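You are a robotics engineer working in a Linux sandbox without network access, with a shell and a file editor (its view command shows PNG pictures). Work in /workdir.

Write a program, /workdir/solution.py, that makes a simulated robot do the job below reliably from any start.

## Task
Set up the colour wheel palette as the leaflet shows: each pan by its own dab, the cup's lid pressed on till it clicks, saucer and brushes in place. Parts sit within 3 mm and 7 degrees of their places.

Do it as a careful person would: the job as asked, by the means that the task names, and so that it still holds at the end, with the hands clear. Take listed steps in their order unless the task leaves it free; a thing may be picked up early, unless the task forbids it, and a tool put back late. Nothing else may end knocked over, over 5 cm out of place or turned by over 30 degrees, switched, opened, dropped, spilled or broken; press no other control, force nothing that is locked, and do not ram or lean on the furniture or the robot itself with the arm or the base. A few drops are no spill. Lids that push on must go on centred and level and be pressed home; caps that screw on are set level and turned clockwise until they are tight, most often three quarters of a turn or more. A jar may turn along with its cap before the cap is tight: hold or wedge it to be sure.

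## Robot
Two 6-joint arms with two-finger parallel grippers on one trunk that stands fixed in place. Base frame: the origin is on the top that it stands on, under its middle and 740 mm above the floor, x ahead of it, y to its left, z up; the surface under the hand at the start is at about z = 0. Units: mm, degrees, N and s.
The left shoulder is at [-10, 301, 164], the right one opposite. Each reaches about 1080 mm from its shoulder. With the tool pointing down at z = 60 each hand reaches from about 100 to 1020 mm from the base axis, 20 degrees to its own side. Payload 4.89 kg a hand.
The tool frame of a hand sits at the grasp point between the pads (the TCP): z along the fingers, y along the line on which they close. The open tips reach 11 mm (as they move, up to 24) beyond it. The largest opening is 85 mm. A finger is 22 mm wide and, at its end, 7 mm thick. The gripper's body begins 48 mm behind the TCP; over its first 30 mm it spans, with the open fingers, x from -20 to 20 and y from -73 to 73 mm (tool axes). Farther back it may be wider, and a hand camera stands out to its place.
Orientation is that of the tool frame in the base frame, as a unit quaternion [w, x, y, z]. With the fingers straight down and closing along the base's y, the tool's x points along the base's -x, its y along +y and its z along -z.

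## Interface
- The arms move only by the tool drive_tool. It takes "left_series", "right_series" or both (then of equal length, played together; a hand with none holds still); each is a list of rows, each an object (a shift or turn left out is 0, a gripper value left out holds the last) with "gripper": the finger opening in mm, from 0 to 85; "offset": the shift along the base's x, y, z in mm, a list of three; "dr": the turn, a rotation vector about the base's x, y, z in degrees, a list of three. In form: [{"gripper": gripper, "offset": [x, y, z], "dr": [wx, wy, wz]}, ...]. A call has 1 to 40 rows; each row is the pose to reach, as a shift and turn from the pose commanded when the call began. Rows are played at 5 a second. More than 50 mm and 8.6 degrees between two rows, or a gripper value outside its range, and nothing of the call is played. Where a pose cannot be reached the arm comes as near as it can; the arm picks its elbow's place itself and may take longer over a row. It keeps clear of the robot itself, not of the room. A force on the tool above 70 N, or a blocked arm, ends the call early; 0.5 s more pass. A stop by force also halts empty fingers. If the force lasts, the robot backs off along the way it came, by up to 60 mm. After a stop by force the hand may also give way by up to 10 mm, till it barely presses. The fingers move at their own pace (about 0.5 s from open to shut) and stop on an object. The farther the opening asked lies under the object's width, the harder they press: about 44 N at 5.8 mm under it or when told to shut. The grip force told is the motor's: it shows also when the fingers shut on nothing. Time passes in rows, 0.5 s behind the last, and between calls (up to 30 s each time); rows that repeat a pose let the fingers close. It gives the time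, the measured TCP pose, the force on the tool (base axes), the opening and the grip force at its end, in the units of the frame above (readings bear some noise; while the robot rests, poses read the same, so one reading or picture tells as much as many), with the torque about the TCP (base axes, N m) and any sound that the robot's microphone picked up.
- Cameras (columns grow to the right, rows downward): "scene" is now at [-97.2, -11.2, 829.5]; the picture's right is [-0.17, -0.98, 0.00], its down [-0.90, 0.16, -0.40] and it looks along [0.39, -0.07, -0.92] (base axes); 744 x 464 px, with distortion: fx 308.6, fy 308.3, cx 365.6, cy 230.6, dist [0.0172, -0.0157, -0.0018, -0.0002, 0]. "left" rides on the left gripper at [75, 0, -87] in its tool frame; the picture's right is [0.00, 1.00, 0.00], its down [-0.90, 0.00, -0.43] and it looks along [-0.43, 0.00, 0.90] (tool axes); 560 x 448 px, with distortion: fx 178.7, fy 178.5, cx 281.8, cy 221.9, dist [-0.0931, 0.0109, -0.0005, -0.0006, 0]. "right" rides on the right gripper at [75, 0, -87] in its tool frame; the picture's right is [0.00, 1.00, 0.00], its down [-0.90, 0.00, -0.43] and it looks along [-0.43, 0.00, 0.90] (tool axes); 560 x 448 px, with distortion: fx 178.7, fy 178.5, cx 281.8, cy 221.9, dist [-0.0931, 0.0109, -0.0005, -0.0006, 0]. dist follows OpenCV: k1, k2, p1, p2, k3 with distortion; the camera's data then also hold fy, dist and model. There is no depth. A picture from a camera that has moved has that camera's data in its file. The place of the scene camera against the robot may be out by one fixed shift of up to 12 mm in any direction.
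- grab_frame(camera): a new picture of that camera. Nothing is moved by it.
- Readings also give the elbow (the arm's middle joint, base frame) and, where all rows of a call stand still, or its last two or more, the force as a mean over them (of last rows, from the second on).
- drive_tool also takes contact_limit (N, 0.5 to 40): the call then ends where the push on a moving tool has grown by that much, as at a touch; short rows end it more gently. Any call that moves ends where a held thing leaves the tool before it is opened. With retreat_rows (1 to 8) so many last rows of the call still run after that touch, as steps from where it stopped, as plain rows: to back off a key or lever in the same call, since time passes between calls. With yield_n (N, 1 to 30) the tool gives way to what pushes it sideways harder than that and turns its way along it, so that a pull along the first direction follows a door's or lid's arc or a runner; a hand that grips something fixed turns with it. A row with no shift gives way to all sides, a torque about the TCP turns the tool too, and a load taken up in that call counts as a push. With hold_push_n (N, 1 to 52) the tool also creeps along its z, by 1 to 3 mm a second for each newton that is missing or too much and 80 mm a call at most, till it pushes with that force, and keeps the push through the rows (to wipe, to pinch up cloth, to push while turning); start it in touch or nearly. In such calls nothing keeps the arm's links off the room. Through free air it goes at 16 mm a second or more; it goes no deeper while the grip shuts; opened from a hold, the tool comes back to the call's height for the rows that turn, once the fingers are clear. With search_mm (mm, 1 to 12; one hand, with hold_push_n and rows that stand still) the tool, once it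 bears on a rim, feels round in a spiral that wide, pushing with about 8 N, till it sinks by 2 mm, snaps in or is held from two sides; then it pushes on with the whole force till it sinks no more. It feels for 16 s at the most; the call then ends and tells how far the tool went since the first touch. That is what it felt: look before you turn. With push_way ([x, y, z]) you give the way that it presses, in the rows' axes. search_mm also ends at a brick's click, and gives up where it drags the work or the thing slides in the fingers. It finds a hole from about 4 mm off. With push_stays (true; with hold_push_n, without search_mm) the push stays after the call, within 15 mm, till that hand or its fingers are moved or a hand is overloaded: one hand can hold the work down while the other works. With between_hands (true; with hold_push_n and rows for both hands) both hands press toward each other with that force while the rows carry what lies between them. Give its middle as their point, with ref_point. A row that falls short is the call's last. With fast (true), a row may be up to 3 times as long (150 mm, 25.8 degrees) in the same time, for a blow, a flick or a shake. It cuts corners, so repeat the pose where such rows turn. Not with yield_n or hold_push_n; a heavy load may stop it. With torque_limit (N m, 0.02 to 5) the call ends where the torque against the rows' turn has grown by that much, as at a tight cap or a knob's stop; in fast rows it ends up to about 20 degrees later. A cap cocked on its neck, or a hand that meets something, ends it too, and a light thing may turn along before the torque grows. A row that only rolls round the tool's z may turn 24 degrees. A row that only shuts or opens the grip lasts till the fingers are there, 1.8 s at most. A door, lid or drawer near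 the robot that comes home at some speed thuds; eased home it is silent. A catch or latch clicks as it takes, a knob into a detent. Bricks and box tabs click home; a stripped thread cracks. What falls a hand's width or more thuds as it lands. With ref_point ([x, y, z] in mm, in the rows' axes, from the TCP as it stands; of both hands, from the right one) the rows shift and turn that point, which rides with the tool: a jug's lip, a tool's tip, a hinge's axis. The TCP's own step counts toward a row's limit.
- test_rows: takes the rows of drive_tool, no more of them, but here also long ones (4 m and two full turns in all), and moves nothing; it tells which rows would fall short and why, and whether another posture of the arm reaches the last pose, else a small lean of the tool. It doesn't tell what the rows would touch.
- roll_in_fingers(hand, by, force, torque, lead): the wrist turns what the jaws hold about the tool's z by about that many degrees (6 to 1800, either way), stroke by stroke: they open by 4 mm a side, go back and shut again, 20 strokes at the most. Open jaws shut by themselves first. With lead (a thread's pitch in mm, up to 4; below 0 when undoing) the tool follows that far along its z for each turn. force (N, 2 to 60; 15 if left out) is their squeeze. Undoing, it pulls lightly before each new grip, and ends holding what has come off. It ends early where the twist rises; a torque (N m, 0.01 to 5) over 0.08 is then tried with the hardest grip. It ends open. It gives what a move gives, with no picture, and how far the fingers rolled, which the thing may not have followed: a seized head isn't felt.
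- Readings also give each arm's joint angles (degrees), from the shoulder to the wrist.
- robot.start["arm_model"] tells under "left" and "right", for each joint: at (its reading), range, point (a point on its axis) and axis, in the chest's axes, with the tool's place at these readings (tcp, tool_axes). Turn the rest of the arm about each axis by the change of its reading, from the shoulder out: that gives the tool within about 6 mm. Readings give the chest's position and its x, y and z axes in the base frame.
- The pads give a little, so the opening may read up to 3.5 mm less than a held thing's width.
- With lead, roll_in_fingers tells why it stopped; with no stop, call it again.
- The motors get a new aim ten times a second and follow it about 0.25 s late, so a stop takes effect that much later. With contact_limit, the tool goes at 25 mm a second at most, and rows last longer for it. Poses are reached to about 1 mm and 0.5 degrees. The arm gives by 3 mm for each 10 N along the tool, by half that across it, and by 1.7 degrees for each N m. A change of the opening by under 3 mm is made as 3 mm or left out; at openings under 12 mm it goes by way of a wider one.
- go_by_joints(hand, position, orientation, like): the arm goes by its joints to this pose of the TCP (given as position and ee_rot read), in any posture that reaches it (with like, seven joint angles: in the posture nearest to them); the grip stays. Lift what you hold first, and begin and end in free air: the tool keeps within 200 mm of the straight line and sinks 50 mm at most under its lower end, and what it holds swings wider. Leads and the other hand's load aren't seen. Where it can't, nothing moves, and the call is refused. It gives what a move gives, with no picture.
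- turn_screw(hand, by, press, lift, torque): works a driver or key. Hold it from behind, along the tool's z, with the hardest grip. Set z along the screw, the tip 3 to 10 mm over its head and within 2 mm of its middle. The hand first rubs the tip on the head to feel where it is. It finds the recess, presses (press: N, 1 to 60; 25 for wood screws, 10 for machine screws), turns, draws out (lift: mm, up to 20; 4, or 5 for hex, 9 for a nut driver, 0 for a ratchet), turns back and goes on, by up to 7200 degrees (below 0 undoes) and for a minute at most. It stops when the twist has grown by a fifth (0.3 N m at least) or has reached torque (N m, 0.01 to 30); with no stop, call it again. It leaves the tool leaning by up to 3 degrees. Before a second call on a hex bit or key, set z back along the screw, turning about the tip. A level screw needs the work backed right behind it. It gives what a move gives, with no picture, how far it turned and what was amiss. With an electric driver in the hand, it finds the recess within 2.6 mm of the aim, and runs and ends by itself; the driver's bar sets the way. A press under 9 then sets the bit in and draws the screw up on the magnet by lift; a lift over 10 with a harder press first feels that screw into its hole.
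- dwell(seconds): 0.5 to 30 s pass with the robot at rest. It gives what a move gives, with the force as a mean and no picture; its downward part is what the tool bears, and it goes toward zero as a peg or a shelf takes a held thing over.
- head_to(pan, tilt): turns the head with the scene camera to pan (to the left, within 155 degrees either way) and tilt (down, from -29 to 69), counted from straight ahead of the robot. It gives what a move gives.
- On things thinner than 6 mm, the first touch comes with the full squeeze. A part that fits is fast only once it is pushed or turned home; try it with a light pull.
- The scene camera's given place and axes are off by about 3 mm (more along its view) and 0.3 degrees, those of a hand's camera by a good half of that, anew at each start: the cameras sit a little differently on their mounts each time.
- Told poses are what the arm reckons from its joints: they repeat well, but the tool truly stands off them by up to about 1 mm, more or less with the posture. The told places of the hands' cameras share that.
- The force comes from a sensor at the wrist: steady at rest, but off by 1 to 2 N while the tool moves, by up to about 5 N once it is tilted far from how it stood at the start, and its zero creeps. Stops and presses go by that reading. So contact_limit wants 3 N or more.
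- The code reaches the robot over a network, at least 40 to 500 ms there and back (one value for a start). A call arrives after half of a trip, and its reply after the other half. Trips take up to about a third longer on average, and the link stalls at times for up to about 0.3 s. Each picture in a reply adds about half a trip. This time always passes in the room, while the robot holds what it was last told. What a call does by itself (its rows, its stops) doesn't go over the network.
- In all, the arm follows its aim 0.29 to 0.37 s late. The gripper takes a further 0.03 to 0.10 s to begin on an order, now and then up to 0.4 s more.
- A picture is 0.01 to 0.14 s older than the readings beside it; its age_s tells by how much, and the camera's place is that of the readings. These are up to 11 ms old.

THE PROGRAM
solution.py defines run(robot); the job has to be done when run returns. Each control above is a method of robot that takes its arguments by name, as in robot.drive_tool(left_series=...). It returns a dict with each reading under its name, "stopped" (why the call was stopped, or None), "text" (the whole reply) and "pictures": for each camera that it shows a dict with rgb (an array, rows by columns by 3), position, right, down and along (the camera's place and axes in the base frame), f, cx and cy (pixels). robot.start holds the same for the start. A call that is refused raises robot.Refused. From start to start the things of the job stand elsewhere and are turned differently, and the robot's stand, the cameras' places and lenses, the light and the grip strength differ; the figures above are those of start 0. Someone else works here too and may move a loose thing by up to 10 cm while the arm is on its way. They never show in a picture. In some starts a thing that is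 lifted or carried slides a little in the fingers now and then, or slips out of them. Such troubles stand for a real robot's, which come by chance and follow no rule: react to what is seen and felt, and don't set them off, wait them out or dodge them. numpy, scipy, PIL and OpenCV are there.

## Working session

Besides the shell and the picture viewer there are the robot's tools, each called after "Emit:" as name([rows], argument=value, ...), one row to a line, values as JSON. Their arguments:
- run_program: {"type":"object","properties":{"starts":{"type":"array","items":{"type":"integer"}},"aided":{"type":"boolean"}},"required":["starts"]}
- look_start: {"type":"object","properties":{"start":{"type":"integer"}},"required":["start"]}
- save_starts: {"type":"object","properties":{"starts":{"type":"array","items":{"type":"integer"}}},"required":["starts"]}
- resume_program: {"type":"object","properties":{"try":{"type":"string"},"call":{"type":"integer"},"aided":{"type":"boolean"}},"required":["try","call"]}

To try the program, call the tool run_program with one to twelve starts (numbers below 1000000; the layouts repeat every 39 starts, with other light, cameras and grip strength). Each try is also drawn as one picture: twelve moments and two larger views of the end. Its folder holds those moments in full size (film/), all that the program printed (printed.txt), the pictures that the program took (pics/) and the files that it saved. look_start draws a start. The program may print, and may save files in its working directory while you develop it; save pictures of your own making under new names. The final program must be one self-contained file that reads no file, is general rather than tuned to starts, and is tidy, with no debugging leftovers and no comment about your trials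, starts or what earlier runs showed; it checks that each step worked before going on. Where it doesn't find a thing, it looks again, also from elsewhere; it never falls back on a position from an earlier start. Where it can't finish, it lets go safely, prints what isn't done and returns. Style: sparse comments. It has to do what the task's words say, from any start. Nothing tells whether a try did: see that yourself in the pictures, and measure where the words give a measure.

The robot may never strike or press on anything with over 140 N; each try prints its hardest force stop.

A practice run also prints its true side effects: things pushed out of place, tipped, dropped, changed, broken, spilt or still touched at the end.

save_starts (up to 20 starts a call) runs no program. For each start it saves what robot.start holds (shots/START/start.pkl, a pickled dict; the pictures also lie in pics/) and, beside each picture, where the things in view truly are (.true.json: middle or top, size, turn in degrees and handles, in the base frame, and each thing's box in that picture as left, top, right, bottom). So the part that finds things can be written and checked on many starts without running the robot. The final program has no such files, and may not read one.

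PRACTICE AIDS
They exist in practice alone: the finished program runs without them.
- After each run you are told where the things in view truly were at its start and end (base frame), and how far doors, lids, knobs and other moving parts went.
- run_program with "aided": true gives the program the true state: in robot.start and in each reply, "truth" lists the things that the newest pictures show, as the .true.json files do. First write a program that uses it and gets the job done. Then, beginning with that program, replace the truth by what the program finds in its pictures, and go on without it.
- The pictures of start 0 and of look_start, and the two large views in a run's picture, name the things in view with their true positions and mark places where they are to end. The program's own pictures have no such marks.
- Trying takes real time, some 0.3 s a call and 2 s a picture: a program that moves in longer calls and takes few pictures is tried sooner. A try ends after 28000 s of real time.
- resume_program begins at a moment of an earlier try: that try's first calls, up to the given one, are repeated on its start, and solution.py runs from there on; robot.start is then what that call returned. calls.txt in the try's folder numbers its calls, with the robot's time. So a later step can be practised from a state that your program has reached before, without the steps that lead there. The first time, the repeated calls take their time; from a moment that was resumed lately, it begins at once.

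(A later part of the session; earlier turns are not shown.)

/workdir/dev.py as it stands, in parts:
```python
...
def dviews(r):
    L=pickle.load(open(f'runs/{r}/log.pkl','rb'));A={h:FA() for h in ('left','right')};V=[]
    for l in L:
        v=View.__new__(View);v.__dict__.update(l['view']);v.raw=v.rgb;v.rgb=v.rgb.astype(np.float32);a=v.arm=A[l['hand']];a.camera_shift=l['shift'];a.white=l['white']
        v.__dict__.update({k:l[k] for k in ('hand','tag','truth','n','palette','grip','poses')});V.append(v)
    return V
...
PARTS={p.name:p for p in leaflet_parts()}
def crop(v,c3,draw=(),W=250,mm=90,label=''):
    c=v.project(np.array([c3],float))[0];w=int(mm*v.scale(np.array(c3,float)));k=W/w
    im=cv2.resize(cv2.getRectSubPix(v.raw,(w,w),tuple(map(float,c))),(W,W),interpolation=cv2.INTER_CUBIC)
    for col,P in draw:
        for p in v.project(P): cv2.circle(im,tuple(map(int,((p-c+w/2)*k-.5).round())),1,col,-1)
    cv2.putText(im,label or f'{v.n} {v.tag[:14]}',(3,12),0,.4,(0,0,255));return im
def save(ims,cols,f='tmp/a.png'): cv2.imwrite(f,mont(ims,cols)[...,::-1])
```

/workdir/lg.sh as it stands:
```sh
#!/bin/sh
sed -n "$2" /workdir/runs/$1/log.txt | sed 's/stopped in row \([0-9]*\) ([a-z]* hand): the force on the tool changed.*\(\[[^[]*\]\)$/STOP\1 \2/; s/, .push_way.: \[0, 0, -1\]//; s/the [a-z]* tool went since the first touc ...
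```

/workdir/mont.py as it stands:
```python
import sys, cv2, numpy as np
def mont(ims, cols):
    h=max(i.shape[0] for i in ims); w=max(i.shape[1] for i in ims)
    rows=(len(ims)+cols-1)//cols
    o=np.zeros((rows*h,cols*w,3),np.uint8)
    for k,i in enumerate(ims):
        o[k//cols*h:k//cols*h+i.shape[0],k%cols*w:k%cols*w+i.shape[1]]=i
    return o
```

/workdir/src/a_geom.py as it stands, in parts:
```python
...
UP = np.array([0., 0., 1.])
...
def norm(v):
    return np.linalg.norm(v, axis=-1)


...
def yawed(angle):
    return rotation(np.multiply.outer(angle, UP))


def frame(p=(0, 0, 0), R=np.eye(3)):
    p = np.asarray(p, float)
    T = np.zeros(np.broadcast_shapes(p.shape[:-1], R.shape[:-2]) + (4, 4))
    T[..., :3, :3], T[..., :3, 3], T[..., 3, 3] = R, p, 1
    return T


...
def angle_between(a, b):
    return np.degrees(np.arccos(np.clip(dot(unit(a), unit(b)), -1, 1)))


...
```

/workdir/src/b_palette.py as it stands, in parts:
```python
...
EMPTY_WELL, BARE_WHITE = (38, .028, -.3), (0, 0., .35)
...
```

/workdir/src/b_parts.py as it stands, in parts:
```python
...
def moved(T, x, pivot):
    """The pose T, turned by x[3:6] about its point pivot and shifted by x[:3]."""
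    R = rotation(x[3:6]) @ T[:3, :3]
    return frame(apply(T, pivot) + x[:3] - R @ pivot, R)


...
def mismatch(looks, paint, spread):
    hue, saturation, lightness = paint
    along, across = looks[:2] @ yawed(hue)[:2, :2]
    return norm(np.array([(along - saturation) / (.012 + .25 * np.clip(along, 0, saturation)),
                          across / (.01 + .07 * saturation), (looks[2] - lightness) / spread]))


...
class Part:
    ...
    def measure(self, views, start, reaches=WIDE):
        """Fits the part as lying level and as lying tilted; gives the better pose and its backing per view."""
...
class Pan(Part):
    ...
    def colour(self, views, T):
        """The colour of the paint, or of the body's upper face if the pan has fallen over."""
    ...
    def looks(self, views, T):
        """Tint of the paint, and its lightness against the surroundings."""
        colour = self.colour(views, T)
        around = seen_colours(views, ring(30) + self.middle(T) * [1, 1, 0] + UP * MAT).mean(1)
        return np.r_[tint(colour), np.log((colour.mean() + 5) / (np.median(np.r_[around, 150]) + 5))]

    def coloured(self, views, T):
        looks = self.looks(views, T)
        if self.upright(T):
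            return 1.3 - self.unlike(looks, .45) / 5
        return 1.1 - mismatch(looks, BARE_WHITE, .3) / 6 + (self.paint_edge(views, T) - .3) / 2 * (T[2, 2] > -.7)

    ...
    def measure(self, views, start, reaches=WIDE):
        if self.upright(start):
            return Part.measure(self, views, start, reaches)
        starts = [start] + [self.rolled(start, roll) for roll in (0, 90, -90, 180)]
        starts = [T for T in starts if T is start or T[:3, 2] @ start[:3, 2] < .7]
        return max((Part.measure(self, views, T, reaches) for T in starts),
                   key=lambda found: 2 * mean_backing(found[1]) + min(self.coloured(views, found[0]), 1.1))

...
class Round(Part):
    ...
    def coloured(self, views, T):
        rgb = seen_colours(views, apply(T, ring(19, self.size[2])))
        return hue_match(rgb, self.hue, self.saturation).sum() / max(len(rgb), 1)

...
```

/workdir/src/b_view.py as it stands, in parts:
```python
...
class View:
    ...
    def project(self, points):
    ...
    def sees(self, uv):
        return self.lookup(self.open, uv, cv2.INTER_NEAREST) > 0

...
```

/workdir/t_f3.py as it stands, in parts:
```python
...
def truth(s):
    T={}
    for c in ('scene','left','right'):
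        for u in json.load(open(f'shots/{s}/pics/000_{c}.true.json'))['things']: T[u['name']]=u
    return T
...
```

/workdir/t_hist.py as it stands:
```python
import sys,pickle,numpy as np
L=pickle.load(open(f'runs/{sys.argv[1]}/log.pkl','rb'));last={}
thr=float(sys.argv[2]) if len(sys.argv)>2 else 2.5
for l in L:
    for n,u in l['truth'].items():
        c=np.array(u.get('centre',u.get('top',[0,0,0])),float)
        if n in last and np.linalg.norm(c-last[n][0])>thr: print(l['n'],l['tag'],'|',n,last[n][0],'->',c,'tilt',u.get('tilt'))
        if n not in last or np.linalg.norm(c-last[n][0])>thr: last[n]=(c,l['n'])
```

Emit:
run_program(starts=[40,48,49,51,55,57,62,71], aided=true)

```text
start 40: the program ran to its end; ended at 704 s after 468 calls; force stops 0; side effects: none; picture: runs/019_start40/film.png
truly, at the start (base frame, mm): colour wheel palette middle [302.0, -20.0, 18.0], turned -90.0 degrees; blue paint pan middle [207.0, 335.0, 14.0], turned 179.0 degrees; orange paint pan middle [188.0, 265.0, 14.0], turned 178.0 degrees; black paint pan middle [184.0, 213.0, 14.0], turned -28.0 degrees; green paint pan middle [257.0, 345.0, 14.0], turned 170.0 degrees; pink paint pan middle [300.0, 277.0, 14.0], turned 126.0 degrees; grey paint pan middle [248.0, 164.0, 11.0], turned -6.0 degrees; red paint pan middle [181.0, -208.0, 12.0], turned -81.0 degrees; yellow paint pan middle [324.0, -236.0, 14.0], turned 44.0 degrees; purple paint pan middle [287.0, -320.0, 14.0], turned -9.0 degrees; beige paint pan middle [307.0, -439.0, 11.0], turned -24.0 degrees; wash brush middle [362.0, -332.0, 76.0], turned -90.0 degrees; quill brush middle [362.0, -394.0, 76.0], turned -90.0 degrees; water cup middle [411.0, 231.0, 27.0], turned -64.0 degrees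; glazed saucer middle [397.0, -275.0, 15.0], turned 42.0 degrees; splash lid middle [390.0, 359.0, 12.0], turned -160.0 degrees
truly, at the end (base frame, mm): colour wheel palette middle [302.0, -20.0, 18.0], turned -90.0 degrees; blue paint pan middle [240.0, -68.0, 17.0], turned 30.0 degrees; orange paint pan middle [364.0, -68.0, 17.0], turned 150.0 degrees; black paint pan middle [338.0, 30.0, 17.0], turned -120.0 degrees; green paint pan middle [240.0, 5.0, 17.0], turned 150.0 degrees; pink paint pan middle [302.0, -104.0, 17.0], turned 91.0 degrees; grey paint pan middle [364.0, 4.0, 17.0], turned 30.0 degrees; red paint pan middle [338.0, -94.0, 17.0], turned -60.0 degrees; teal paint pan middle [230.0, -32.0, 17.0], turned 180.0 degrees; brown paint pan middle [302.0, 40.0, 17.0], turned -90.0 degrees; yellow paint pan middle [374.0, -32.0, 17.0], turned 0.0 degrees; purple paint pan middle [266.0, -94.0, 17.0], turned 60.0 degrees; beige paint pan middle [266.0, 31.0, 17.0], turned 120.0 degrees; wash brush middle [335.0, -155.0, 79.0], turned -80.0 degrees; quill brush middle [269.0, -156.0, 79.0], turned -80.0 degrees; water cup middle [302.0, -32.0, 31.0], turned -54.0 degrees
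Everything is in its place.

start 48: the program ran to its end; ended at 756 s after 520 calls; force stops 0; side effects: none; picture: runs/019_start48/film.png
truly, at the start (base frame, mm): colour wheel palette middle [244.0, -31.0, 18.0], turned 13.0 degrees; blue paint pan middle [180.0, 366.0, 14.0], turned -101.0 degrees; orange paint pan middle [223.0, 282.0, 14.0], turned -35.0 degrees; black paint pan middle [222.0, 203.0, 14.0], turned 98.0 degrees; green paint pan middle [275.0, 370.0, 14.0], turned -11.0 degrees; pink paint pan middle [277.0, 302.0, 14.0], turned 0.0 degrees; grey paint pan middle [283.0, 255.0, 14.0], turned 5.0 degrees; red paint pan middle [174.0, -221.0, 12.0], turned -29.0 degrees; brown paint pan middle [185.0, -405.0, 14.0], turned 53.0 degrees; yellow paint pan middle [338.0, -264.0, 14.0], turned -45.0 degrees; purple paint pan middle [271.0, -325.0, 14.0], turned 107.0 degrees; beige paint pan middle [288.0, -439.0, 11.0], turned -59.0 degrees; wash brush middle [362.0, -332.0, 76.0], turned -90.0 degrees; quill brush middle [362.0, -394.0, 76.0], turned -90.0 degrees; water cup middle [359.0, 271.0, 28.0], turned -16.0 degrees; glazed saucer middle [409.0, -270.0, 14.0], turned -130.0 degrees
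truly, at the end (base frame, mm): colour wheel palette middle [242.0, -33.0, 18.0], turned 13.0 degrees; blue paint pan middle [303.0, -83.0, 17.0], turned 133.0 degrees; orange paint pan middle [274.0, 38.0, 17.0], turned -107.0 degrees; black paint pan middle [185.0, -9.0, 17.0], turned 163.0 degrees; green paint pan middle [232.0, -101.0, 20.0], turned 72.0 degrees; pink paint pan middle [323.0, -14.0, 17.0], turned 13.0 degrees; grey paint pan middle [204.0, 22.0, 17.0], turned 133.0 degrees; red paint pan middle [306.0, 18.0, 17.0], turned 43.0 degrees; teal paint pan middle [269.0, -100.0, 17.0], turned -77.0 degrees; brown paint pan middle [184.0, -47.0, 17.0], turned -167.0 degrees; yellow paint pan middle [237.0, 40.0, 17.0], turned 103.0 degrees; purple paint pan middle [322.0, -51.0, 17.0], turned 163.0 degrees; beige paint pan middle [201.0, -79.0, 17.0], turned 43.0 degrees; wash brush middle [367.0, 30.0, 79.0], turned -95.0 degrees; quill brush middle [381.0, -34.0, 79.0], turned -97.0 degrees; water cup middle [254.0, -30.0, 31.0], turned -23.0 degrees
brown pan: stopped while lifting
Everything is in its place.

start 49: the program ran to its end; ended at 892 s after 511 calls; force stops 0; side effects: none; picture: runs/019_start49/film.png
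truly, at the start (base frame, mm): colour wheel palette middle [318.0, -27.0, 18.0], turned -89.0 degrees; blue paint pan middle [226.0, 383.0, 14.0], turned -165.0 degrees; orange paint pan middle [237.0, 289.0, 14.0], turned -164.0 degrees; black paint pan middle [215.0, 219.0, 14.0], turned 8.0 degrees; green paint pan middle [278.0, 366.0, 14.0], turned -149.0 degrees; pink paint pan middle [349.0, 328.0, 14.0], turned 173.0 degrees; grey paint pan middle [328.0, 245.0, 14.0], turned 33.0 degrees; red paint pan middle [214.0, -224.0, 14.0], turned -173.0 degrees; yellow paint pan middle [310.0, -237.0, 14.0], turned 93.0 degrees; purple paint pan middle [307.0, -298.0, 14.0], turned -148.0 degrees; beige paint pan middle [288.0, -417.0, 14.0], turned -142.0 degrees; wash brush middle [362.0, -332.0, 76.0], turned -90.0 degrees; quill brush middle [362.0, -394.0, 76.0], turned -90.0 degrees; water cup middle [415.0, 257.0, 26.0], turned -4.0 degrees; glazed saucer middle [376.0, -266.0, 15.0], turned 175.0 degrees; splash lid middle [392.0, 390.0, 10.0], turned -40.0 degrees
truly, at the end (base frame, mm): colour wheel palette middle [317.0, -28.0, 18.0], turned -90.0 degrees; blue paint pan middle [254.0, -76.0, 17.0], turned 30.0 degrees; orange paint pan middle [379.0, -76.0, 17.0], turned 149.0 degrees; black paint pan middle [353.0, 23.0, 17.0], turned -120.0 degrees; green paint pan middle [255.0, -4.0, 17.0], turned 150.0 degrees; pink paint pan middle [316.0, -112.0, 17.0], turned 89.0 degrees; grey paint pan middle [380.0, -5.0, 17.0], turned 30.0 degrees; red paint pan middle [352.0, -102.0, 17.0], turned -61.0 degrees; teal paint pan middle [245.0, -39.0, 17.0], turned 0.0 degrees; brown paint pan middle [317.0, 32.0, 17.0], turned -90.0 degrees; yellow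 paint pan middle [389.0, -41.0, 17.0], turned 180.0 degrees; purple paint pan middle [280.0, -102.0, 17.0], turned -121.0 degrees; beige paint pan middle [282.0, 22.0, 17.0], turned -60.0 degrees; wash brush middle [350.0, -164.0, 79.0], turned -82.0 degrees; quill brush middle [283.0, -164.0, 79.0], turned -81.0 degrees; water cup middle [317.0, -40.0, 31.0], turned 5.0 degrees
red pan: it does not go in
Everything is in its place.

start 51: the program ran to its end; ended at 733 s after 469 calls; force stops 0; side effects: none; picture: runs/019_start51/film.png
truly, at the start (base frame, mm): colour wheel palette middle [310.0, -110.0, 18.0], turned 99.0 degrees; blue paint pan middle [201.0, 274.0, 14.0], turned 42.0 degrees; orange paint pan middle [217.0, 180.0, 14.0], turned 2.0 degrees; black paint pan middle [217.0, 112.0, 14.0], turned 12.0 degrees; green paint pan middle [265.0, 292.0, 12.0], turned 10.0 degrees; pink paint pan middle [287.0, 180.0, 14.0], turned -1.0 degrees; grey paint pan middle [287.0, 112.0, 14.0], turned 4.0 degrees; red paint pan middle [186.0, -360.0, 14.0], turned 132.0 degrees; teal paint pan middle [232.0, -438.0, 14.0], turned 158.0 degrees; brown paint pan middle [175.0, -535.0, 8.0], turned -21.0 degrees; yellow paint pan middle [286.0, -318.0, 14.0], turned 138.0 degrees; purple paint pan middle [305.0, -414.0, 14.0], turned -8.0 degrees; beige paint pan middle [313.0, -521.0, 14.0], turned -58.0 degrees; wash brush middle [362.0, -432.0, 76.0], turned -90.0 degrees; quill brush middle [362.0, -494.0, 76.0], turned -90.0 degrees; water cup middle [372.0, 122.0, 28.0], turned 16.0 degrees
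truly, at the end (base frame, mm): colour wheel palette middle [310.0, -111.0, 18.0], turned 98.0 degrees; blue paint pan middle [364.0, -55.0, 17.0], turned 39.0 degrees; orange paint pan middle [241.0, -74.0, 17.0], turned -22.0 degrees; black paint pan middle [281.0, -166.0, 17.0], turned 68.0 degrees; green paint pan middle [375.0, -126.0, 17.0], turned -21.0 degrees; pink paint pan middle [297.0, -28.0, 17.0], turned -81.0 degrees; grey paint pan middle [252.0, -144.0, 17.0], turned -142.0 degrees; red paint pan middle [263.0, -43.0, 17.0], turned -53.0 degrees; teal paint pan middle [379.0, -89.0, 17.0], turned -171.0 degrees; brown paint pan middle [319.0, -170.0, 17.0], turned 98.0 degrees; yellow paint pan middle [237.0, -110.0, 17.0], turned -171.0 degrees; purple paint pan middle [334.0, -33.0, 17.0], turned 68.0 degrees; beige paint pan middle [353.0, -155.0, 17.0], turned -52.0 degrees; wash brush middle [257.0, 18.0, 79.0], turned -92.0 degrees; quill brush middle [322.0, 27.0, 79.0], turned -52.0 degrees; water cup middle [309.0, -99.0, 31.0], turned 15.0 degrees
Everything is in its place.

start 55: the program ran to its end; ended at 711 s after 471 calls; force stops 0; side effects: none; picture: runs/019_start55/film.png
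truly, at the start (base frame, mm): colour wheel palette middle [317.0, -104.0, 18.0], turned -91.0 degrees; blue paint pan middle [194.0, 230.0, 14.0], turned -32.0 degrees; orange paint pan middle [175.0, 179.0, 12.0], turned -168.0 degrees; black paint pan middle [203.0, 118.0, 14.0], turned -22.0 degrees; green paint pan middle [288.0, 260.0, 14.0], turned 58.0 degrees; pink paint pan middle [346.0, 163.0, 14.0], turned -169.0 degrees; grey paint pan middle [287.0, 112.0, 14.0], turned 4.0 degrees; red paint pan middle [179.0, -318.0, 13.0], turned 2.0 degrees; teal paint pan middle [217.0, -420.0, 14.0], turned -12.0 degrees; brown paint pan middle [237.0, -474.0, 14.0], turned 101.0 degrees; yellow paint pan middle [268.0, -336.0, 14.0], turned 97.0 degrees; purple paint pan middle [265.0, -414.0, 14.0], turned -86.0 degrees; beige paint pan middle [319.0, -475.0, 14.0], turned 147.0 degrees; wash brush middle [362.0, -432.0, 76.0], turned -90.0 degrees; quill brush middle [362.0, -494.0, 76.0], turned -90.0 degrees; water cup middle [385.0, 103.0, 28.0], turned -93.0 degrees
truly, at the end (base frame, mm): colour wheel palette middle [317.0, -104.0, 18.0], turned -91.0 degrees; blue paint pan middle [254.0, -151.0, 17.0], turned 29.0 degrees; orange paint pan middle [379.0, -152.0, 17.0], turned 149.0 degrees; black paint pan middle [354.0, -53.0, 17.0], turned -120.0 degrees; green paint pan middle [255.0, -78.0, 17.0], turned -30.0 degrees; pink paint pan middle [316.0, -187.0, 17.0], turned 89.0 degrees; grey paint pan middle [380.0, -79.0, 17.0], turned 29.0 degrees; red paint pan middle [352.0, -178.0, 17.0], turned -60.0 degrees; teal paint pan middle [245.0, -114.0, 17.0], turned -1.0 degrees; brown paint pan middle [318.0, -43.0, 17.0], turned 89.0 degrees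; yellow paint pan middle [389.0, -116.0, 17.0], turned 179.0 degrees; purple paint pan middle [280.0, -177.0, 17.0], turned -121.0 degrees; beige paint pan middle [282.0, -53.0, 17.0], turned -60.0 degrees; wash brush middle [348.0, -239.0, 79.0], turned -81.0 degrees; quill brush middle [282.0, -238.0, 79.0], turned -80.0 degrees; water cup middle [317.0, -116.0, 32.0], turned -84.0 degrees
Everything is in its place.

start 57: the program ran to its end; ended at 2565 s after 1396 calls; force stops 0; side effects: none; picture: runs/019_start57/film.png
truly, at the start (base frame, mm): colour wheel palette middle [261.0, 6.0, 18.0], turned -5.0 degrees; blue paint pan middle [191.0, 327.0, 14.0], turned 172.0 degrees; orange paint pan middle [214.0, 275.0, 14.0], turned 5.0 degrees; black paint pan middle [243.0, 224.0, 14.0], turned -84.0 degrees; green paint pan middle [270.0, 388.0, 13.0], turned 93.0 degrees; pink paint pan middle [268.0, 316.0, 14.0], turned 79.0 degrees; grey paint pan middle [330.0, 170.0, 12.0], turned -177.0 degrees; red paint pan middle [181.0, -229.0, 11.0], turned -140.0 degrees; teal paint pan middle [246.0, -297.0, 14.0], turned -69.0 degrees; yellow paint pan middle [315.0, -255.0, 14.0], turned 39.0 degrees; purple paint pan middle [335.0, -326.0, 14.0], turned 83.0 degrees; beige paint pan middle [353.0, -430.0, 11.0], turned 176.0 degrees; wash brush middle [373.0, -326.0, 76.0], turned -91.0 degrees; quill brush middle [372.0, -388.0, 76.0], turned -91.0 degrees; water cup middle [379.0, 253.0, 28.0], turned 99.0 degrees; glazed saucer middle [387.0, -230.0, 15.0], turned 120.0 degrees
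truly, at the end (base frame, mm): colour wheel palette middle [259.0, 6.0, 18.0], turned -4.0 degrees; blue paint pan middle [302.0, -60.0, 17.0], turned 115.0 degrees; orange paint pan middle [311.0, 63.0, 17.0], turned -124.0 degrees; black paint pan middle [212.0, 46.0, 17.0], turned -34.0 degrees; green paint pan middle [230.0, -55.0, 17.0], turned -125.0 degrees; pink paint pan middle [342.0, -1.0, 17.0], turned -4.0 degrees; grey paint pan middle [486.0, 393.0, 8.0], turned -89.0 degrees; red paint pan middle [335.0, 35.0, 17.0], turned -154.0 degrees; teal paint pan middle [264.0, -67.0, 17.0], turned -94.0 degrees; brown paint pan middle [199.0, 11.0, 17.0], turned -4.0 degrees; yellow paint pan middle [276.0, 76.0, 17.0], turned 85.0 degrees; purple paint pan middle [330.0, -36.0, 17.0], turned -35.0 degrees; beige paint pan middle [206.0, -26.0, 17.0], turned -154.0 degrees; wash brush middle [397.0, 28.0, 79.0], turned -95.0 degrees; quill brush middle [392.0, -38.0, 79.0], turned -95.0 degrees; water cup middle [270.0, 5.0, 31.0], turned 74.0 degrees
purple pan: the fingers met something
purple pan: the fingers met something
purple pan: the fingers met something
purple pan: the fingers met something
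purple pan: the fingers met something
purple pan: the fingers met something
purple pan: the fingers met something
grey pan: it is not where it was
grey pan: it is not where it was
grey pan: it is not where it was
grey pan: it is not where it was
grey pan: it is not where it was
grey pan: it is not where it was
grey pan: it is not where it was
grey pan: it is not where it was
grey pan: it is not where it was
grey pan: it is not where it was
grey pan: it is not where it was
grey pan: it is not where it was
grey pan: it is not where it was
grey pan: it is not where it was
grey pan: it is not where it was
grey pan: it is not where it was
grey pan: no grip can be reached
Not done: grey pan

start 62: the program ran to its end; ended at 740 s after 495 calls; force stops 0; side effects: none; picture: runs/019_start62/film.png
truly, at the start (base frame, mm): colour wheel palette middle [311.0, -19.0, 18.0], turned -90.0 degrees; blue paint pan middle [195.0, 349.0, 14.0], turned -71.0 degrees; orange paint pan middle [203.0, 284.0, 14.0], turned -68.0 degrees; black paint pan middle [175.0, 221.0, 12.0], turned -22.0 degrees; green paint pan middle [284.0, 363.0, 14.0], turned -148.0 degrees; pink paint pan middle [258.0, 273.0, 14.0], turned 133.0 degrees; grey paint pan middle [286.0, 200.0, 14.0], turned 0.0 degrees; red paint pan middle [204.0, -218.0, 14.0], turned 59.0 degrees; teal paint pan middle [217.0, -320.0, 14.0], turned -12.0 degrees; brown paint pan middle [217.0, -371.0, 14.0], turned 162.0 degrees; yellow paint pan middle [267.0, -241.0, 14.0], turned 109.0 degrees; purple paint pan middle [315.0, -313.0, 14.0], turned 146.0 degrees; beige paint pan middle [321.0, -428.0, 13.0], turned 52.0 degrees; wash brush middle [362.0, -332.0, 76.0], turned -90.0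 degrees; quill brush middle [362.0, -394.0, 76.0], turned -90.0 degrees; water cup middle [349.0, 216.0, 28.0], turned 13.0 degrees
truly, at the end (base frame, mm): colour wheel palette middle [311.0, -21.0, 18.0], turned -90.0 degrees; blue paint pan middle [249.0, -68.0, 17.0], turned 30.0 degrees; orange paint pan middle [374.0, -68.0, 17.0], turned -30.0 degrees; black paint pan middle [347.0, 30.0, 17.0], turned -120.0 degrees; green paint pan middle [249.0, 4.0, 17.0], turned 150.0 degrees; pink paint pan middle [311.0, -104.0, 17.0], turned 90.0 degrees; grey paint pan middle [373.0, 4.0, 17.0], turned 30.0 degrees; red paint pan middle [347.0, -94.0, 17.0], turned 120.0 degrees; teal paint pan middle [239.0, -33.0, 17.0], turned 0.0 degrees; brown paint pan middle [311.0, 40.0, 17.0], turned -90.0 degrees; yellow paint pan middle [383.0, -33.0, 17.0], turned -180.0 degrees; purple paint pan middle [275.0, -95.0, 17.0], turned 60.0 degrees; beige paint pan middle [275.0, 30.0, 17.0], turned 120.0 degrees; wash brush middle [345.0, -156.0, 79.0], turned -100.0 degrees; quill brush middle [278.0, -156.0, 79.0], turned -79.0 degrees; water cup middle [312.0, -32.0, 31.0], turned -17.0 degrees
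brown pan: it is not where it was
Everything is in its place.

start 71: the program ran to its end; ended at 756 s after 512 calls; force stops 0; side effects: none; picture: runs/019_start71/film.png
truly, at the start (base frame, mm): colour wheel palette middle [302.0, -70.0, 18.0], turned -90.0 degrees; blue paint pan middle [188.0, 350.0, 13.0], turned 70.0 degrees; orange paint pan middle [210.0, 230.0, 14.0], turned -64.0 degrees; black paint pan middle [217.0, 173.0, 14.0], turned 12.0 degrees; green paint pan middle [265.0, 352.0, 13.0], turned 128.0 degrees; pink paint pan middle [334.0, 190.0, 14.0], turned -87.0 degrees; grey paint pan middle [287.0, 173.0, 14.0], turned 4.0 degrees; red paint pan middle [198.0, -316.0, 14.0], turned 35.0 degrees; teal paint pan middle [176.0, -375.0, 13.0], turned 150.0 degrees; brown paint pan middle [228.0, -470.0, 14.0], turned 36.0 degrees; yellow paint pan middle [281.0, -256.0, 12.0], turned 23.0 degrees; purple paint pan middle [299.0, -391.0, 14.0], turned 48.0 degrees; beige paint pan middle [318.0, -466.0, 14.0], turned 15.0 degrees; wash brush middle [362.0, -382.0, 76.0], turned -90.0 degrees; quill brush middle [362.0, -444.0, 76.0], turned -90.0 degrees; water cup middle [414.0, 140.0, 26.0], turned 71.0 degrees
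truly, at the end (base frame, mm): colour wheel palette middle [303.0, -73.0, 18.0], turned -90.0 degrees; blue paint pan middle [241.0, -121.0, 17.0], turned 30.0 degrees; orange paint pan middle [365.0, -121.0, 17.0], turned -29.0 degrees; black paint pan middle [339.0, -22.0, 17.0], turned -120.0 degrees; green paint pan middle [240.0, -49.0, 17.0], turned 150.0 degrees; pink paint pan middle [303.0, -156.0, 17.0], turned -90.0 degrees; grey paint pan middle [365.0, -48.0, 17.0], turned 31.0 degrees; red paint pan middle [339.0, -147.0, 17.0], turned 121.0 degrees; teal paint pan middle [230.0, -85.0, 17.0], turned 1.0 degrees; brown paint pan middle [303.0, -13.0, 17.0], turned -90.0 degrees; yellow paint pan middle [374.0, -84.0, 17.0], turned 0.0 degrees; purple paint pan middle [267.0, -147.0, 17.0], turned 60.0 degrees; beige paint pan middle [266.0, -23.0, 17.0], turned 120.0 degrees; wash brush middle [337.0, -208.0, 79.0], turned -99.0 degrees; quill brush middle [270.0, -209.0, 79.0], turned -80.0 degrees; water cup middle [303.0, -85.0, 31.0], turned 60.0 degrees
Everything is in its place.
```

```bash
cd /workdir; for s in 40 48 49 51 55 62 71; do echo "== $s"; grep "!!\|FINAL\|END" runs/019_start$s/log.txt | cut -c1-170; done; grep -n "green" runs/019_start48/log.txt | cut -c1-170; python3 t_hist.py 019_start48 1.5 | grep green
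```

```text
== 40
 704.0 FINAL off lid [301.7 -31.4  51. ] t0 err [ -88.3 -390.4   39. ] y0 truetilt 0
 704.0 FINAL off saucer [301.8 104.6  18. ] t0 err [-95.2 379.6   3. ] y0 truetilt 0
 704.0 END 468 23.439173929
== 48
 519.3 !! pick brown pan stopped while lifting
 755.8 FINAL off green pan [233.3 -99.1  17. ] t0 err [ 1.3  1.9 -3. ] y1 truetilt 12
 755.8 FINAL off lid [254.  -30.2  51. ] t0 err [ -97.  -374.2   39. ] y0 truetilt 0
 755.8 FINAL off saucer [121.7 -61.5  18. ] t0 err [-287.3  208.5    4. ] y0 truetilt 13
 755.8 END 520 29.341377615
== 49
 133.8 !! insert red pan it does not go in
 892.1 FINAL off lid [316.9 -39.7  51. ] t0 err [ -75.1 -429.7   41. ] y0 truetilt 9
 892.1 FINAL off saucer [318.   96.3  18. ] t0 err [-58.  362.3   3. ] y0 truetilt 0
 892.1 END 511 24.301652743
== 51
 732.9 FINAL off lid [307.6 -99.8  51. ] t0 err [ -58.4 -364.8   39. ] y0 truetilt 0
 732.9 FINAL off saucer [ 327.6 -234.3   18. ] t0 err [-61.4 137.7   3. ] y0 truetilt 0
 732.9 END 469 20.990688387
== 55
 710.8 FINAL off lid [ 316.4 -115.4   51. ] t0 err [ -80.6 -393.4   41. ] y0 truetilt 9
 710.8 FINAL off saucer [318.   20.6  18. ] t0 err [-73.  384.6   3. ] y0 truetilt 0
 710.8 END 471 21.999338739
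== 62
 471.6 !! observe brown pan it is not where it was
 739.9 FINAL off lid [311.2 -32.6  51. ] t0 err [ -89.8 -397.6   41. ] y0 truetilt 9
 739.9 FINAL off saucer [311.1 103.4  18. ] t0 err [-98.9 385.4   4. ] y0 truetilt 12
 739.9 END 495 26.699418377
== 71
 756.1 FINAL off lid [303.2 -83.9  51. ] t0 err [ -67.8 -341.9   39. ] y0 truetilt 0
 756.1 FINAL off saucer [302.5  52.1  18. ] t0 err [-59.5 367.1   3. ] y0 truetilt 0
 756.1 END 512 28.005437323
88: 362.1 reach #235 green pan left [280.7 369.5  39.2 168.5   4.8  23.5] slant 24 22.0 True
97: 386.4   SEATED green pan [-0.5 -2.3  0. ] 1 0.72 1.23 [230.4 -98.4  17. ] t0 err [ 0.4  2.6 -3. ] y1 truetilt 12
216: 747.9   SEATED green pan [-0.4 -1.7 -0. ] 0 0.84 1.25 [233.3 -99.1  17. ] t0 err [ 1.3  1.9 -3. ] y1 truetilt 12
226: 755.8 FINAL off green pan [233.3 -99.1  17. ] t0 err [ 1.3  1.9 -3. ] y1 truetilt 12
245 insert green pan | green paint pan [275. 370.  14.] -> [231. -98.  43.] tilt 1
252 confirm green pan | green paint pan [231. -98.  43.] -> [ 230. -101.   20.] tilt 12
391 confirm brown pan | green paint pan [ 230. -101.   20.] -> [ 232. -101.   20.] tilt 12
```

```bash
cd /workdir; n=$(grep -n "purple" runs/019_start57/log.txt | head -1 | cut -d: -f1); ./lg.sh 019_start57 "$((n-2)),$((n+14))p" 170; echo ...; n=$(grep -n "grey" runs/019_start57/log.txt | head -1 | cut -d: -f1); ./lg.sh 019_start57 "$((n-2)),$((n+32))p" 170
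```

```text
 235.5   SEATED blue pan [-0.  -0.1 -0.1] 0 0.81 1.13 [302.  -61.3  17. ] t0 err [-0.  -0.3  0. ] y0 truetilt 0
 244.3   obs [ 334.9 -326.5   13.9] t0 err [-0.1 -0.5 -0.1] y-1 truetilt 0 b [82. 67. 82.] c 1.0
 250.2 reach #149 purple pan right [ 333.1 -326.3   39.9   -7.6   -1.1   -7.9] slant 8 34.0 True
 250.2   obs [ 335.  -326.2   14.1] t0 err [-0.  -0.2  0.1] y-0 truetilt 0 b [82. 76.] c 1.03
 252.2    #152 {'contact_limit': 6} z 56.1 F [0.8, 0.3, 1.3] o 46.4  row 3 :  []
 253.7 !! pick purple pan the fingers met something
 253.7    #153 {'contact_limit': 15} z 95.3 F [0.4, 0.1, 0.0] o 46.4
 260.0   obs [ 335.  -326.3   14.1] t0 err [ 0.  -0.3  0.1] y-1 truetilt 0 b [80. 72. 81.] c 1.01
 264.5 reach #159 purple pan right [ 333.3 -326.    38.6   -7.7   -1.1   -7.8] slant 8 34.0 True
 264.5   obs [ 334.5 -326.2   14. ] t5 err [-0.5 -0.2 -0. ] y-1 truetilt 0 b [81. 79.] c 1.03
 267.8    #163 {'contact_limit': 6} z 59.7 F [0.3, -0.3, 2.6] o 46.4  row 2 :  []
 269.1 !! pick purple pan the fingers met something
 269.1    #164 {'contact_limit': 15} z 99.2 F [0.2, -0.3, -0.2] o 46.4
 275.9   obs [ 335.2 -326.4   13.8] t0 err [ 0.2 -0.4 -0.2] y-1 truetilt 0 b [81. 69. 81.] c 1.22
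 280.8 reach #170 purple pan right [ 333.5 -326.1   38.4   -7.6   -1.    -7.8] slant 8 34.0 True
 280.8   obs [ 335.2 -326.3   13.7] t0 err [ 0.2 -0.3 -0.3] y-0 truetilt 0 b [82. 73.] c 1.04
 282.8    #173 {'contact_limit': 6} z 55.9 F [0.0, 0.6, 2.3] o 46.1  row 3 :  []
...
 526.6   SEATED teal pan [-0.5 -0.1 -0.1] 2 0.79 1.09 [264.9 -67.1  17. ] t0 err [ 0.9 -0.1  0. ] y-0 truetilt 0
 535.8   obs [329.1 171.    7.5] t180 err [-0.9  1.  -4.5] y-0 truetilt 31 b [45. 61. 50.] c 0.72
 542.3 reach #339 grey pan left [329.6 159.8  27.2 -87.4  64.    2.9] slant 116 34.0 False
 542.3   obs [328.4 168.6  12.7] t43 err [-1.6 -1.4  0.7] y-2 truetilt 31 b [48. 23.] c 1.16
 546.1 reach #343 grey pan left [327.  153.1  34.5 -87.9  26.8  -3.6] slant 16 34.0 True
 546.1 !! observe grey pan it is not where it was
 546.1    #345 {'contact_limit': 15} z 91.1 F [0.8, 0.2, 2.1] o 46.4
 574.9 survey [269.8   4.   -4.6] [array([-1.9, -0. ,  0.1]), array([-2.8,  1. ,  0.5])] lost []
 589.1   obs [328.9 168.   10.5] t90 err [-1.1 -2.  -1.5] y-1 truetilt 31 b [46. 37. 47.] c 0.78
 595.8 reach #368 grey pan left [328.6 175.4  29.9  92.5 -36.   -1.5] slant 54 34.0 False
 595.8   obs [328.5 169.4  10.2] t158 err [-1.5 -0.6 -1.8] y-0 truetilt 31 b [62. 49.] c 0.91
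 598.4 reach #372 grey pan left [328.3 171.4  33.1  92.8 -34.3  -2.1] slant 124 34.0 False
 598.4   obs [329.5 171.3  12.1] t139 err [-0.5  1.3  0.1] y0 truetilt 31 b [46. 49. 50.] c 0.52
 601.6 reach #376 grey pan left [328.9 166.8  34.3  93.  -22.7  -3.5] slant 116 34.0 False
 601.6   obs [329.4 171.1  11.6] t140 err [-0.6  1.1 -0.4] y0 truetilt 31 b [37. 54. 53. 59.] c 0.88
 605.3    #380 {'contact_limit': 6} z 34.1 F [0.0, -1.1, 0.4] o 46.4
 610.3   picked 34.0 16.4 [-5.3  0.1 15.6]
 616.0    #385 {'contact_limit': 4} z 26.9 F [2.5, -0.4, 2.0] o 34.0  row 18 :  []
 622.0    #387 {'contact_limit': 15} z 58.4 F [1.6, 0.1, 0.5] o 41.1
 624.3   aside done
 627.1 !! observe grey pan it is not where it was
 627.1    #391 {'contact_limit': 15} z 128.0 F [0.1, -1.0, 0.9] o 41.1
 654.3 survey [270.2   4.   -4.6] [array([-1.9, -0. ,  0.1]), array([-2.8,  1. ,  0.5])] lost [] 
      grey pan [491.7 392.5  14.5] t71 err [ 5.7 -0.5  3.5] y5 truetilt 90
 668.2   obs [489.3 392.7  10.5] t90 err [ 3.3 -0.3 -0.5] y0 truetilt 90 b [44. 39. 48.] c 0.65
 674.8 reach #414 grey pan left [494.4 392.7  34.2 180.1  -0.   24.1] slant 66 34.0 False
 674.8   obs [485.5 392.7  10.6] t90 err [-0.5 -0.3 -0.4] y0 truetilt 90 b [69. 60.] c 0.8
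 681.0 reach #418 grey pan left [478.9 392.7  32.4 180.1   0.1 -31.9] slant 58 34.0 False
 681.0   obs [485.6 392.7  10.7] t90 err [-0.4 -0.3 -0.3] y0 truetilt 90 b [51. 76. 50.] c 0.92
 683.4    #421 {'contact_limit': 6} z 32.7 F [1.7, -0.6, 1.9] o 46.4
 688.6   picked 34.0 17.0 [ 1.3 -0.  26.7]
 690.2    #426 {'contact_limit': 4} z 33.2 F [1.6, -0.5, 2.0] o 34.0  row 18 :  []
 696.4    #428 {'contact_limit': 15} z 61.9 F [1.8, -0.7, 0.3] o 41.1
 698.7   aside done
 702.1   obs [488.2 392.2  12.1] t75 err [-3.8 -1.8  1.1] y1 truetilt 90 b [26.] c 0.67
```

```bash
cd /workdir; ./lg.sh 019_start48 '87,98p' 150; n=$(grep -n "grey" runs/019_start57/log.txt | head -1 | cut -d: -f1); ./lg.sh 019_start57 "$((n+33)),$((n+75))p" 130 | grep -v "#[0-9]* {"; cat > t1.py <<'E'
from dev import *
V=dviews('019_start57');p=PARTS['grey pan']
W=[v for v in V if 'grey' in v.tag or v.n<30]
ims=[]
for v in W:
    c=np.array(v.truth['grey paint pan']['centre'])
    if v.sees(v.project(c[None]))[0] and v.hand=='left' and norm(v.origin-c)<330: ims.append(crop(v,c,W=200,mm=80,label=f"{v.n} t{v.truth['grey paint pan']['tilt']}"))
save(ims[:24],6)
E
python3 t1.py
```

```text
 348.2   obs [275.4 370.6  13.3] t0 err [ 0.4  0.6 -0.7] y-0 truetilt 0 b [86. 82. 88.] c 1.11
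 362.1 reach #235 green pan left [280.7 369.5  39.2 168.5   4.8  23.5] slant 24 22.0 True
 362.1   obs [275.4 370.2  14.6] t0 err [0.4 0.2 0.6] y-1 truetilt 0 b [89. 84.] c 1.17
 363.2    #238 {'contact_limit': 6} z 40.7 F [-0.1, -1.5, 0.0] o 34.4
 367.6   picked 21.8 18.1 [ 9.1 -0.4 33.4]
 377.3   in hand [10.7 -0.7 33.5] [231.3 -96.3  44.3] t2 err [0.3 1.7 1.3] y-0 truetilt 1 pal [252.5 -30.2  12.1]
 379.5    #248 {'contact_limit': 4} z 50.8 F [-0.4, 1.2, -0.5] o 21.8  row 7 :  []
 381.5    #249 {'contact_limit': 7} z 46.7 F [-0.2, 0.9, 1.1] o 21.8  row 6 :  []
 383.3   home [ 0.3 -0.2  2.9]
 384.6    #251 {'contact_limit': 15} z 71.6 F [0.5, 1.0, -0.8] o 29.2
 386.4   SEATED green pan [-0.5 -2.3  0. ] 1 0.72 1.23 [230.4 -98.4  17. ] t0 err [ 0.4  2.6 -3. ] y1 truetilt 12
 398.3   obs [ 174.1 -343.5   11.8] t17 err [ 0.1  0.5 -0.2] y-0 truetilt 14 b [41. 68. 81.] c 1.02
 706.8 reach #434 grey pan left [484.4 393.   33.3 181.6  -1.5 -32.7] slant 42 34.0 True
 706.8   obs [490.9 392.9  10.5] t90 err [-1.1 -1.1 -0.5] y-0 truetilt 90 b [57. 44.] c 0.92
 709.4 reach #438 grey pan left [484.3 392.9  32.3 179.7  -0.2 -32. ] slant 58 34.0 False
 709.4   obs [490.8 392.9  10.5] t90 err [-1.2 -1.1 -0.5] y-0 truetilt 90 b [73. 43. 45.] c 0.88
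 717.0   picked 34.0 17.0 [ 1.  -0.3 25.5]
 727.1   aside done
 730.5   obs [490.9 392.2  11.8] t110 err [-0.1 -0.8  0.8] y-0 truetilt 90 b [63.] c 0.73
 733.6 reach #454 grey pan left [499.4 392.4  32.8 179.7  -0.4  23.7] slant 86 34.0 False
 733.6   obs [494.  392.3  10.5] t90 err [ 3.  -0.7 -0.5] y-1 truetilt 90 b [56. 79.] c 0.88
 736.3 reach #458 grey pan left [499.1 392.2  34.2 179.2   0.3  24.2] slant 66 34.0 False
 736.3   obs [489.8 392.3  10.5] t90 err [-1.2 -0.7 -0.5] y-0 truetilt 90 b [68. 60. 62.] c 0.85
 741.5 reach #462 grey pan left [483.3 392.4  32.3 179.6  -0.2 -31.8] slant 58 34.0 False
 741.5   obs [490.1 392.4  10.5] t90 err [-0.9 -0.6 -0.5] y-0 truetilt 90 b [47. 79. 78. 46.] c 0.88
 749.1   picked 34.0 17.2 [ 0.8  0.9 26.7]
 764.4   aside done
 768.0 !! observe grey pan it is not where it was
 775.3   obs [242.8 223.4  14.6] t0 err [-0.2 -0.6  0.6] y-0 truetilt 0 b [83. 78. 81.] c 1.23
 778.1 reach #483 black pan left [242.8 223.4  36.1   5.6   0.   -0. ] slant 0 34.0 True
 778.1   obs [242.6 223.2  13.9] t0 err [-0.4 -0.8 -0.1] y-0 truetilt 0 b [79. 78.] c 0.55
 785.5   picked 34.0 17.1 [ 0.2  0.  29.6]
 788.4   in hand [ 0.9 -0.  29.8] [211.2  44.1  44.9] t1 err [-0.8 -0.9 -0.1] y-1 truetilt 0 pal [270.3   3.5  -4.7]
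 795.0   home [ 0.2 -0.1 -0.1]
 798.9   SEATED black pan [ 0.3  0.2 -0. ] 0 0.81 0.62 [211.3  44.7  17. ] t0 err [-0.7 -1.3  0. ] y-1 truetilt 0
 807.9   obs [ 186.9 -395.8   14.1] t24 err [-0.1 -0.8  1.1] y-0 truetilt 22 b [73. 76. 77.] c 1.03
 812.7 reach #507 brown pan right [ 188.4 -392.3   35.    13.5  -16.2   30.1] slant 56 34.0 False
 812.7   obs [ 186.7 -395.3   12.5] t24 err [-0.3 -0.3 -0.5] y-0 truetilt 22 b [77. 78.] c 0.89
 821.0   picked 34.0 17.1 [-15.7   0.7  23.5]
 835.6   aside done
 838.9   obs [ 489.  -388.1    8.2] t0 err [-1.  -1.1  0.2] y-0 truetilt 0 b [83.] c 1.02
```

View /workdir/tmp/a.png

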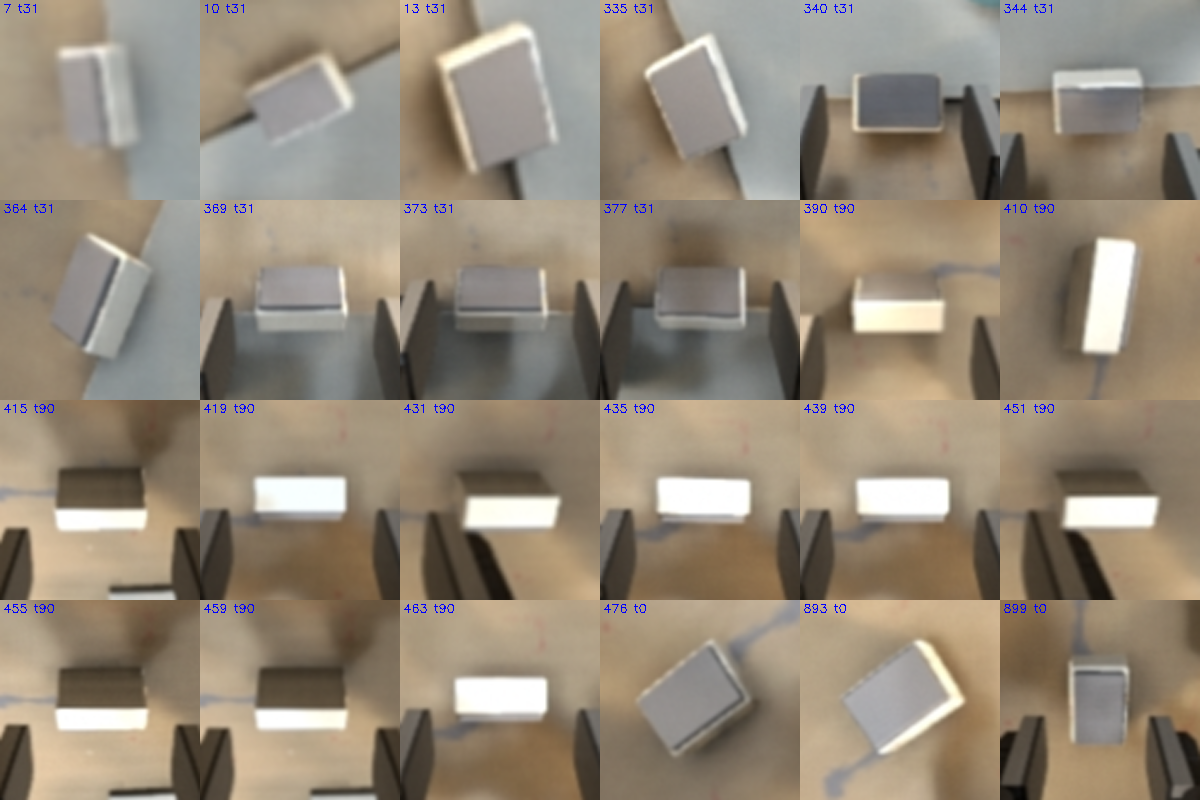

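```bash
cd /workdir; cat > t1.py <<'E'
from dev import *
V=dviews('019_start57');p=PARTS['grey pan']
for v in V:
    u=v.truth['grey paint pan'];c=np.array(u['centre'])
    if v.sees(v.project(c[None]))[0] and v.hand=='left' and norm(v.origin-c)<330 and u['tilt']<40 and (v.n<380 or 470<v.n<960):
        T=frame(c-8*UP,yawed(u['yaw']))
        if u['tilt']>5: T=moved(T,np.r_[0,0,0,31,0,0],8*UP)
        T,b=p.measure([v],T);l=p.looks([v],T)
        print(v.n,v.tag[:12],u['tilt'],round(angle_between(T[:3,2],UP)),b,p.colour([v],T),(l*[100,100,1]),'own %.1f well %.1f white %.1f'%(mismatch(l,p.paint,.45),mismatch(l,EMPTY_WELL,.17),mismatch(l,BARE_WHITE,.25)),round(p.coloured([v],T),2))
print(v.arm.white, [v.arm.white for v in V[:1]])
E
python3 t1.py | head -30; ls t_col*; sed -n 1,40p t_colstat.py
```

```text
7 overlook  31 29 [0.74] [161.42 153.8  153.61] [1.56 0.03 0.04] own 3.2 well 2.4 white 1.8 0.06
10 calibrate  31 16 [0.66] [156.95 153.11 156.32] [ 0.46 -0.57  0.03] own 2.1 well 3.1 white 1.5 0.88
13 calibrate  31 32 [0.76] [160.54 151.25 148.17] [ 2.23  0.55 -0.02] own 3.9 well 1.9 white 2.4 -0.08
71 pick orange  31 31 [0.74] [159.84 153.99 156.05] [ 0.97 -0.36 -0.09] own 2.6 well 2.2 white 2.0 0.78
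80 insert orang 31 31 [0.72] [141.1  133.24 131.49] [2.03 0.35 0.02] own 3.7 well 2.1 white 2.2 -0.04
88 confirm oran 31 31 [0.68] [147.58 139.7  138.77] [ 1.85  0.18 -0.01] own 3.5 well 2.1 white 2.1 0.01
226 look_across  31 31 [0.74] [146.28 139.46 139.12] [1.55 0.07 0.05] own 3.2 well 2.4 white 1.8 0.05
239 insert pink  31 13 [0.69] [156.81 147.9  145.38] [2.14 0.46 0.  ] own 3.8 well 2.0 white 2.3 -0.06
245 confirm pink 31 14 [0.7] [150.3  141.96 139.16] [ 2.13  0.53 -0.03] own 3.8 well 1.8 white 2.4 -0.06
335 look_across  31 0 [0.67] [156.67 146.51 143.47] [2.48 0.56 0.03] own 4.1 well 2.2 white 2.5 -0.12
340 pick grey pa 31 34 [0.7] [ 98.9   99.17 105.97] [-1.11 -1.79 -0.4 ] own 0.8 well 4.1 white 3.6 1.15
344 pick grey pa 31 33 [0.71] [125.24 117.32 116.03] [ 2.23  0.29 -0.16] own 3.8 well 1.4 white 2.8 -0.06
348 overlook  31 31 [0.71] [137.74 131.1  130.55] [1.63 0.11 0.01] own 3.3 well 2.2 white 1.9 0.04
351 overlook  31 17 [0.63] [163.38 159.29 162.28] [ 0.51 -0.51  0.03] own 2.2 well 3.0 white 1.4 0.86
354 overlook  31 34 [0.74] [153.52 144.88 141.5 ] [ 2.22  0.63 -0.02] own 3.9 well 1.8 white 2.5 -0.09
364 look_across  31 31 [0.73] [147.37 139.8  139.75] [1.68 0.01 0.02] own 3.3 well 2.3 white 1.9 0.04
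369 pick grey pa 31 33 [0.69] [162.31 156.1  158.49] [ 1.   -0.41  0.08] own 2.6 well 2.9 white 1.4 0.17
373 pick grey pa 31 36 [0.66] [142.48 134.56 134.44] [1.83 0.02 0.  ] own 3.4 well 2.2 white 2.1 0.02
377 pick grey pa 31 31 [0.64] [120.19 111.27 105.81] [3.21 1.31 0.02] own 4.9 well 2.0 white 3.3 -0.29
476 look_across  0 9 [0.75] [146.99 141.52 140.49] [1.32 0.2  0.07] own 3.1 well 2.5 white 1.6 0.07
544 look_across  0 0 [0.73] [180.06 175.2  179.23] [ 0.51 -0.62  0.06] own 2.1 well 3.2 white 1.4 0.87
549 pick cup 0 0 [0.71] [170.53 166.   169.39] [ 0.53 -0.55  0.06] own 2.2 well 3.1 white 1.4 0.86
569 pick lid 0 0 [0.72] [174.28 169.63 172.89] [ 0.56 -0.52  0.02] own 2.2 well 3.0 white 1.5 0.85
716 overlook  0 9 [0.7] [173.36 168.77 171.86] [ 0.57 -0.5   0.03] own 2.3 well 3.0 white 1.5 0.84
732 overlook  0 0 [0.72] [178.67 173.93 177.04] [ 0.57 -0.49  0.02] own 2.3 well 2.9 white 1.5 0.84
775 overlook  0 8 [0.73] [169.26 164.95 168.01] [ 0.53 -0.5   0.03] own 2.2 well 3.0 white 1.5 0.85
797 overlook  0 0 [0.71] [169.53 165.56 168.83] [ 0.44 -0.54  0.02] own 2.1 well 3.0 white 1.5 0.87
806 overlook  0 9 [0.73] [144.6  137.13 134.72] [ 1.97  0.47 -0.  ] own 3.7 well 2.0 white 2.2 -0.04
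819 overlook  0 9 [0.7] [194.98 190.24 193.38] [ 0.52 -0.45  0.02] own 2.3 well 2.9 white 1.4 0.85
862 overlook  0 10 [0.7] [185.22 180.33 182.94] [ 0.63 -0.39  0.03] own 2.4 well 2.8 white 1.5 0.83
t_col.py
t_colfit.py
t_colplot.py
t_colstat.py
from dev import *
rows=[]
for r in sorted(glob.glob('runs/015_*'))+sorted(glob.glob('runs/012_*')):
    V=dviews(r[5:])
    for v in V:
        if v.palette is None or v.n<20: continue
        for name,p in PARTS.items():
            if not isinstance(p,Pan): continue
            u=v.truth.get(tname(p))
            if not u: continue
            c=np.array(u['centre']);S=v.palette@p.seat
            items=[]
            if u['tilt']<4 and c[2]<20 and not (v.grip is not None and name in v.tag): items.append(('seated' if c[2]>16 else 'loose',frame(c-8*UP,yawed(u['yaw']))))
            if u['tilt']>170: items.append(('white',frame(c-8*UP,yawed(u['yaw']))))
            if norm(c-p.middle(S))>45 and v.grip is None: items.append(('well',S))
            for kind,T in items:
                m=apply(T,15*UP);d=norm(m-v.origin)
                if d>340 or angle_between(v.origin-m,UP)>42 or not v.sample(apply(T,p.solid))[1].all(): continue
                col=p.colour([v],T);around=seen_colours([v],ring(30)+p.middle(T)*[1,1,0]+UP*MAT).mean(1)
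                rows.append((r[9:],v.n,name,kind,d,*p.looks([v],T),col.mean(),np.percentile(np.r_[around,100],80),col.max()))
pickle.dump(rows,open('tmp/col.pkl','wb'))
```

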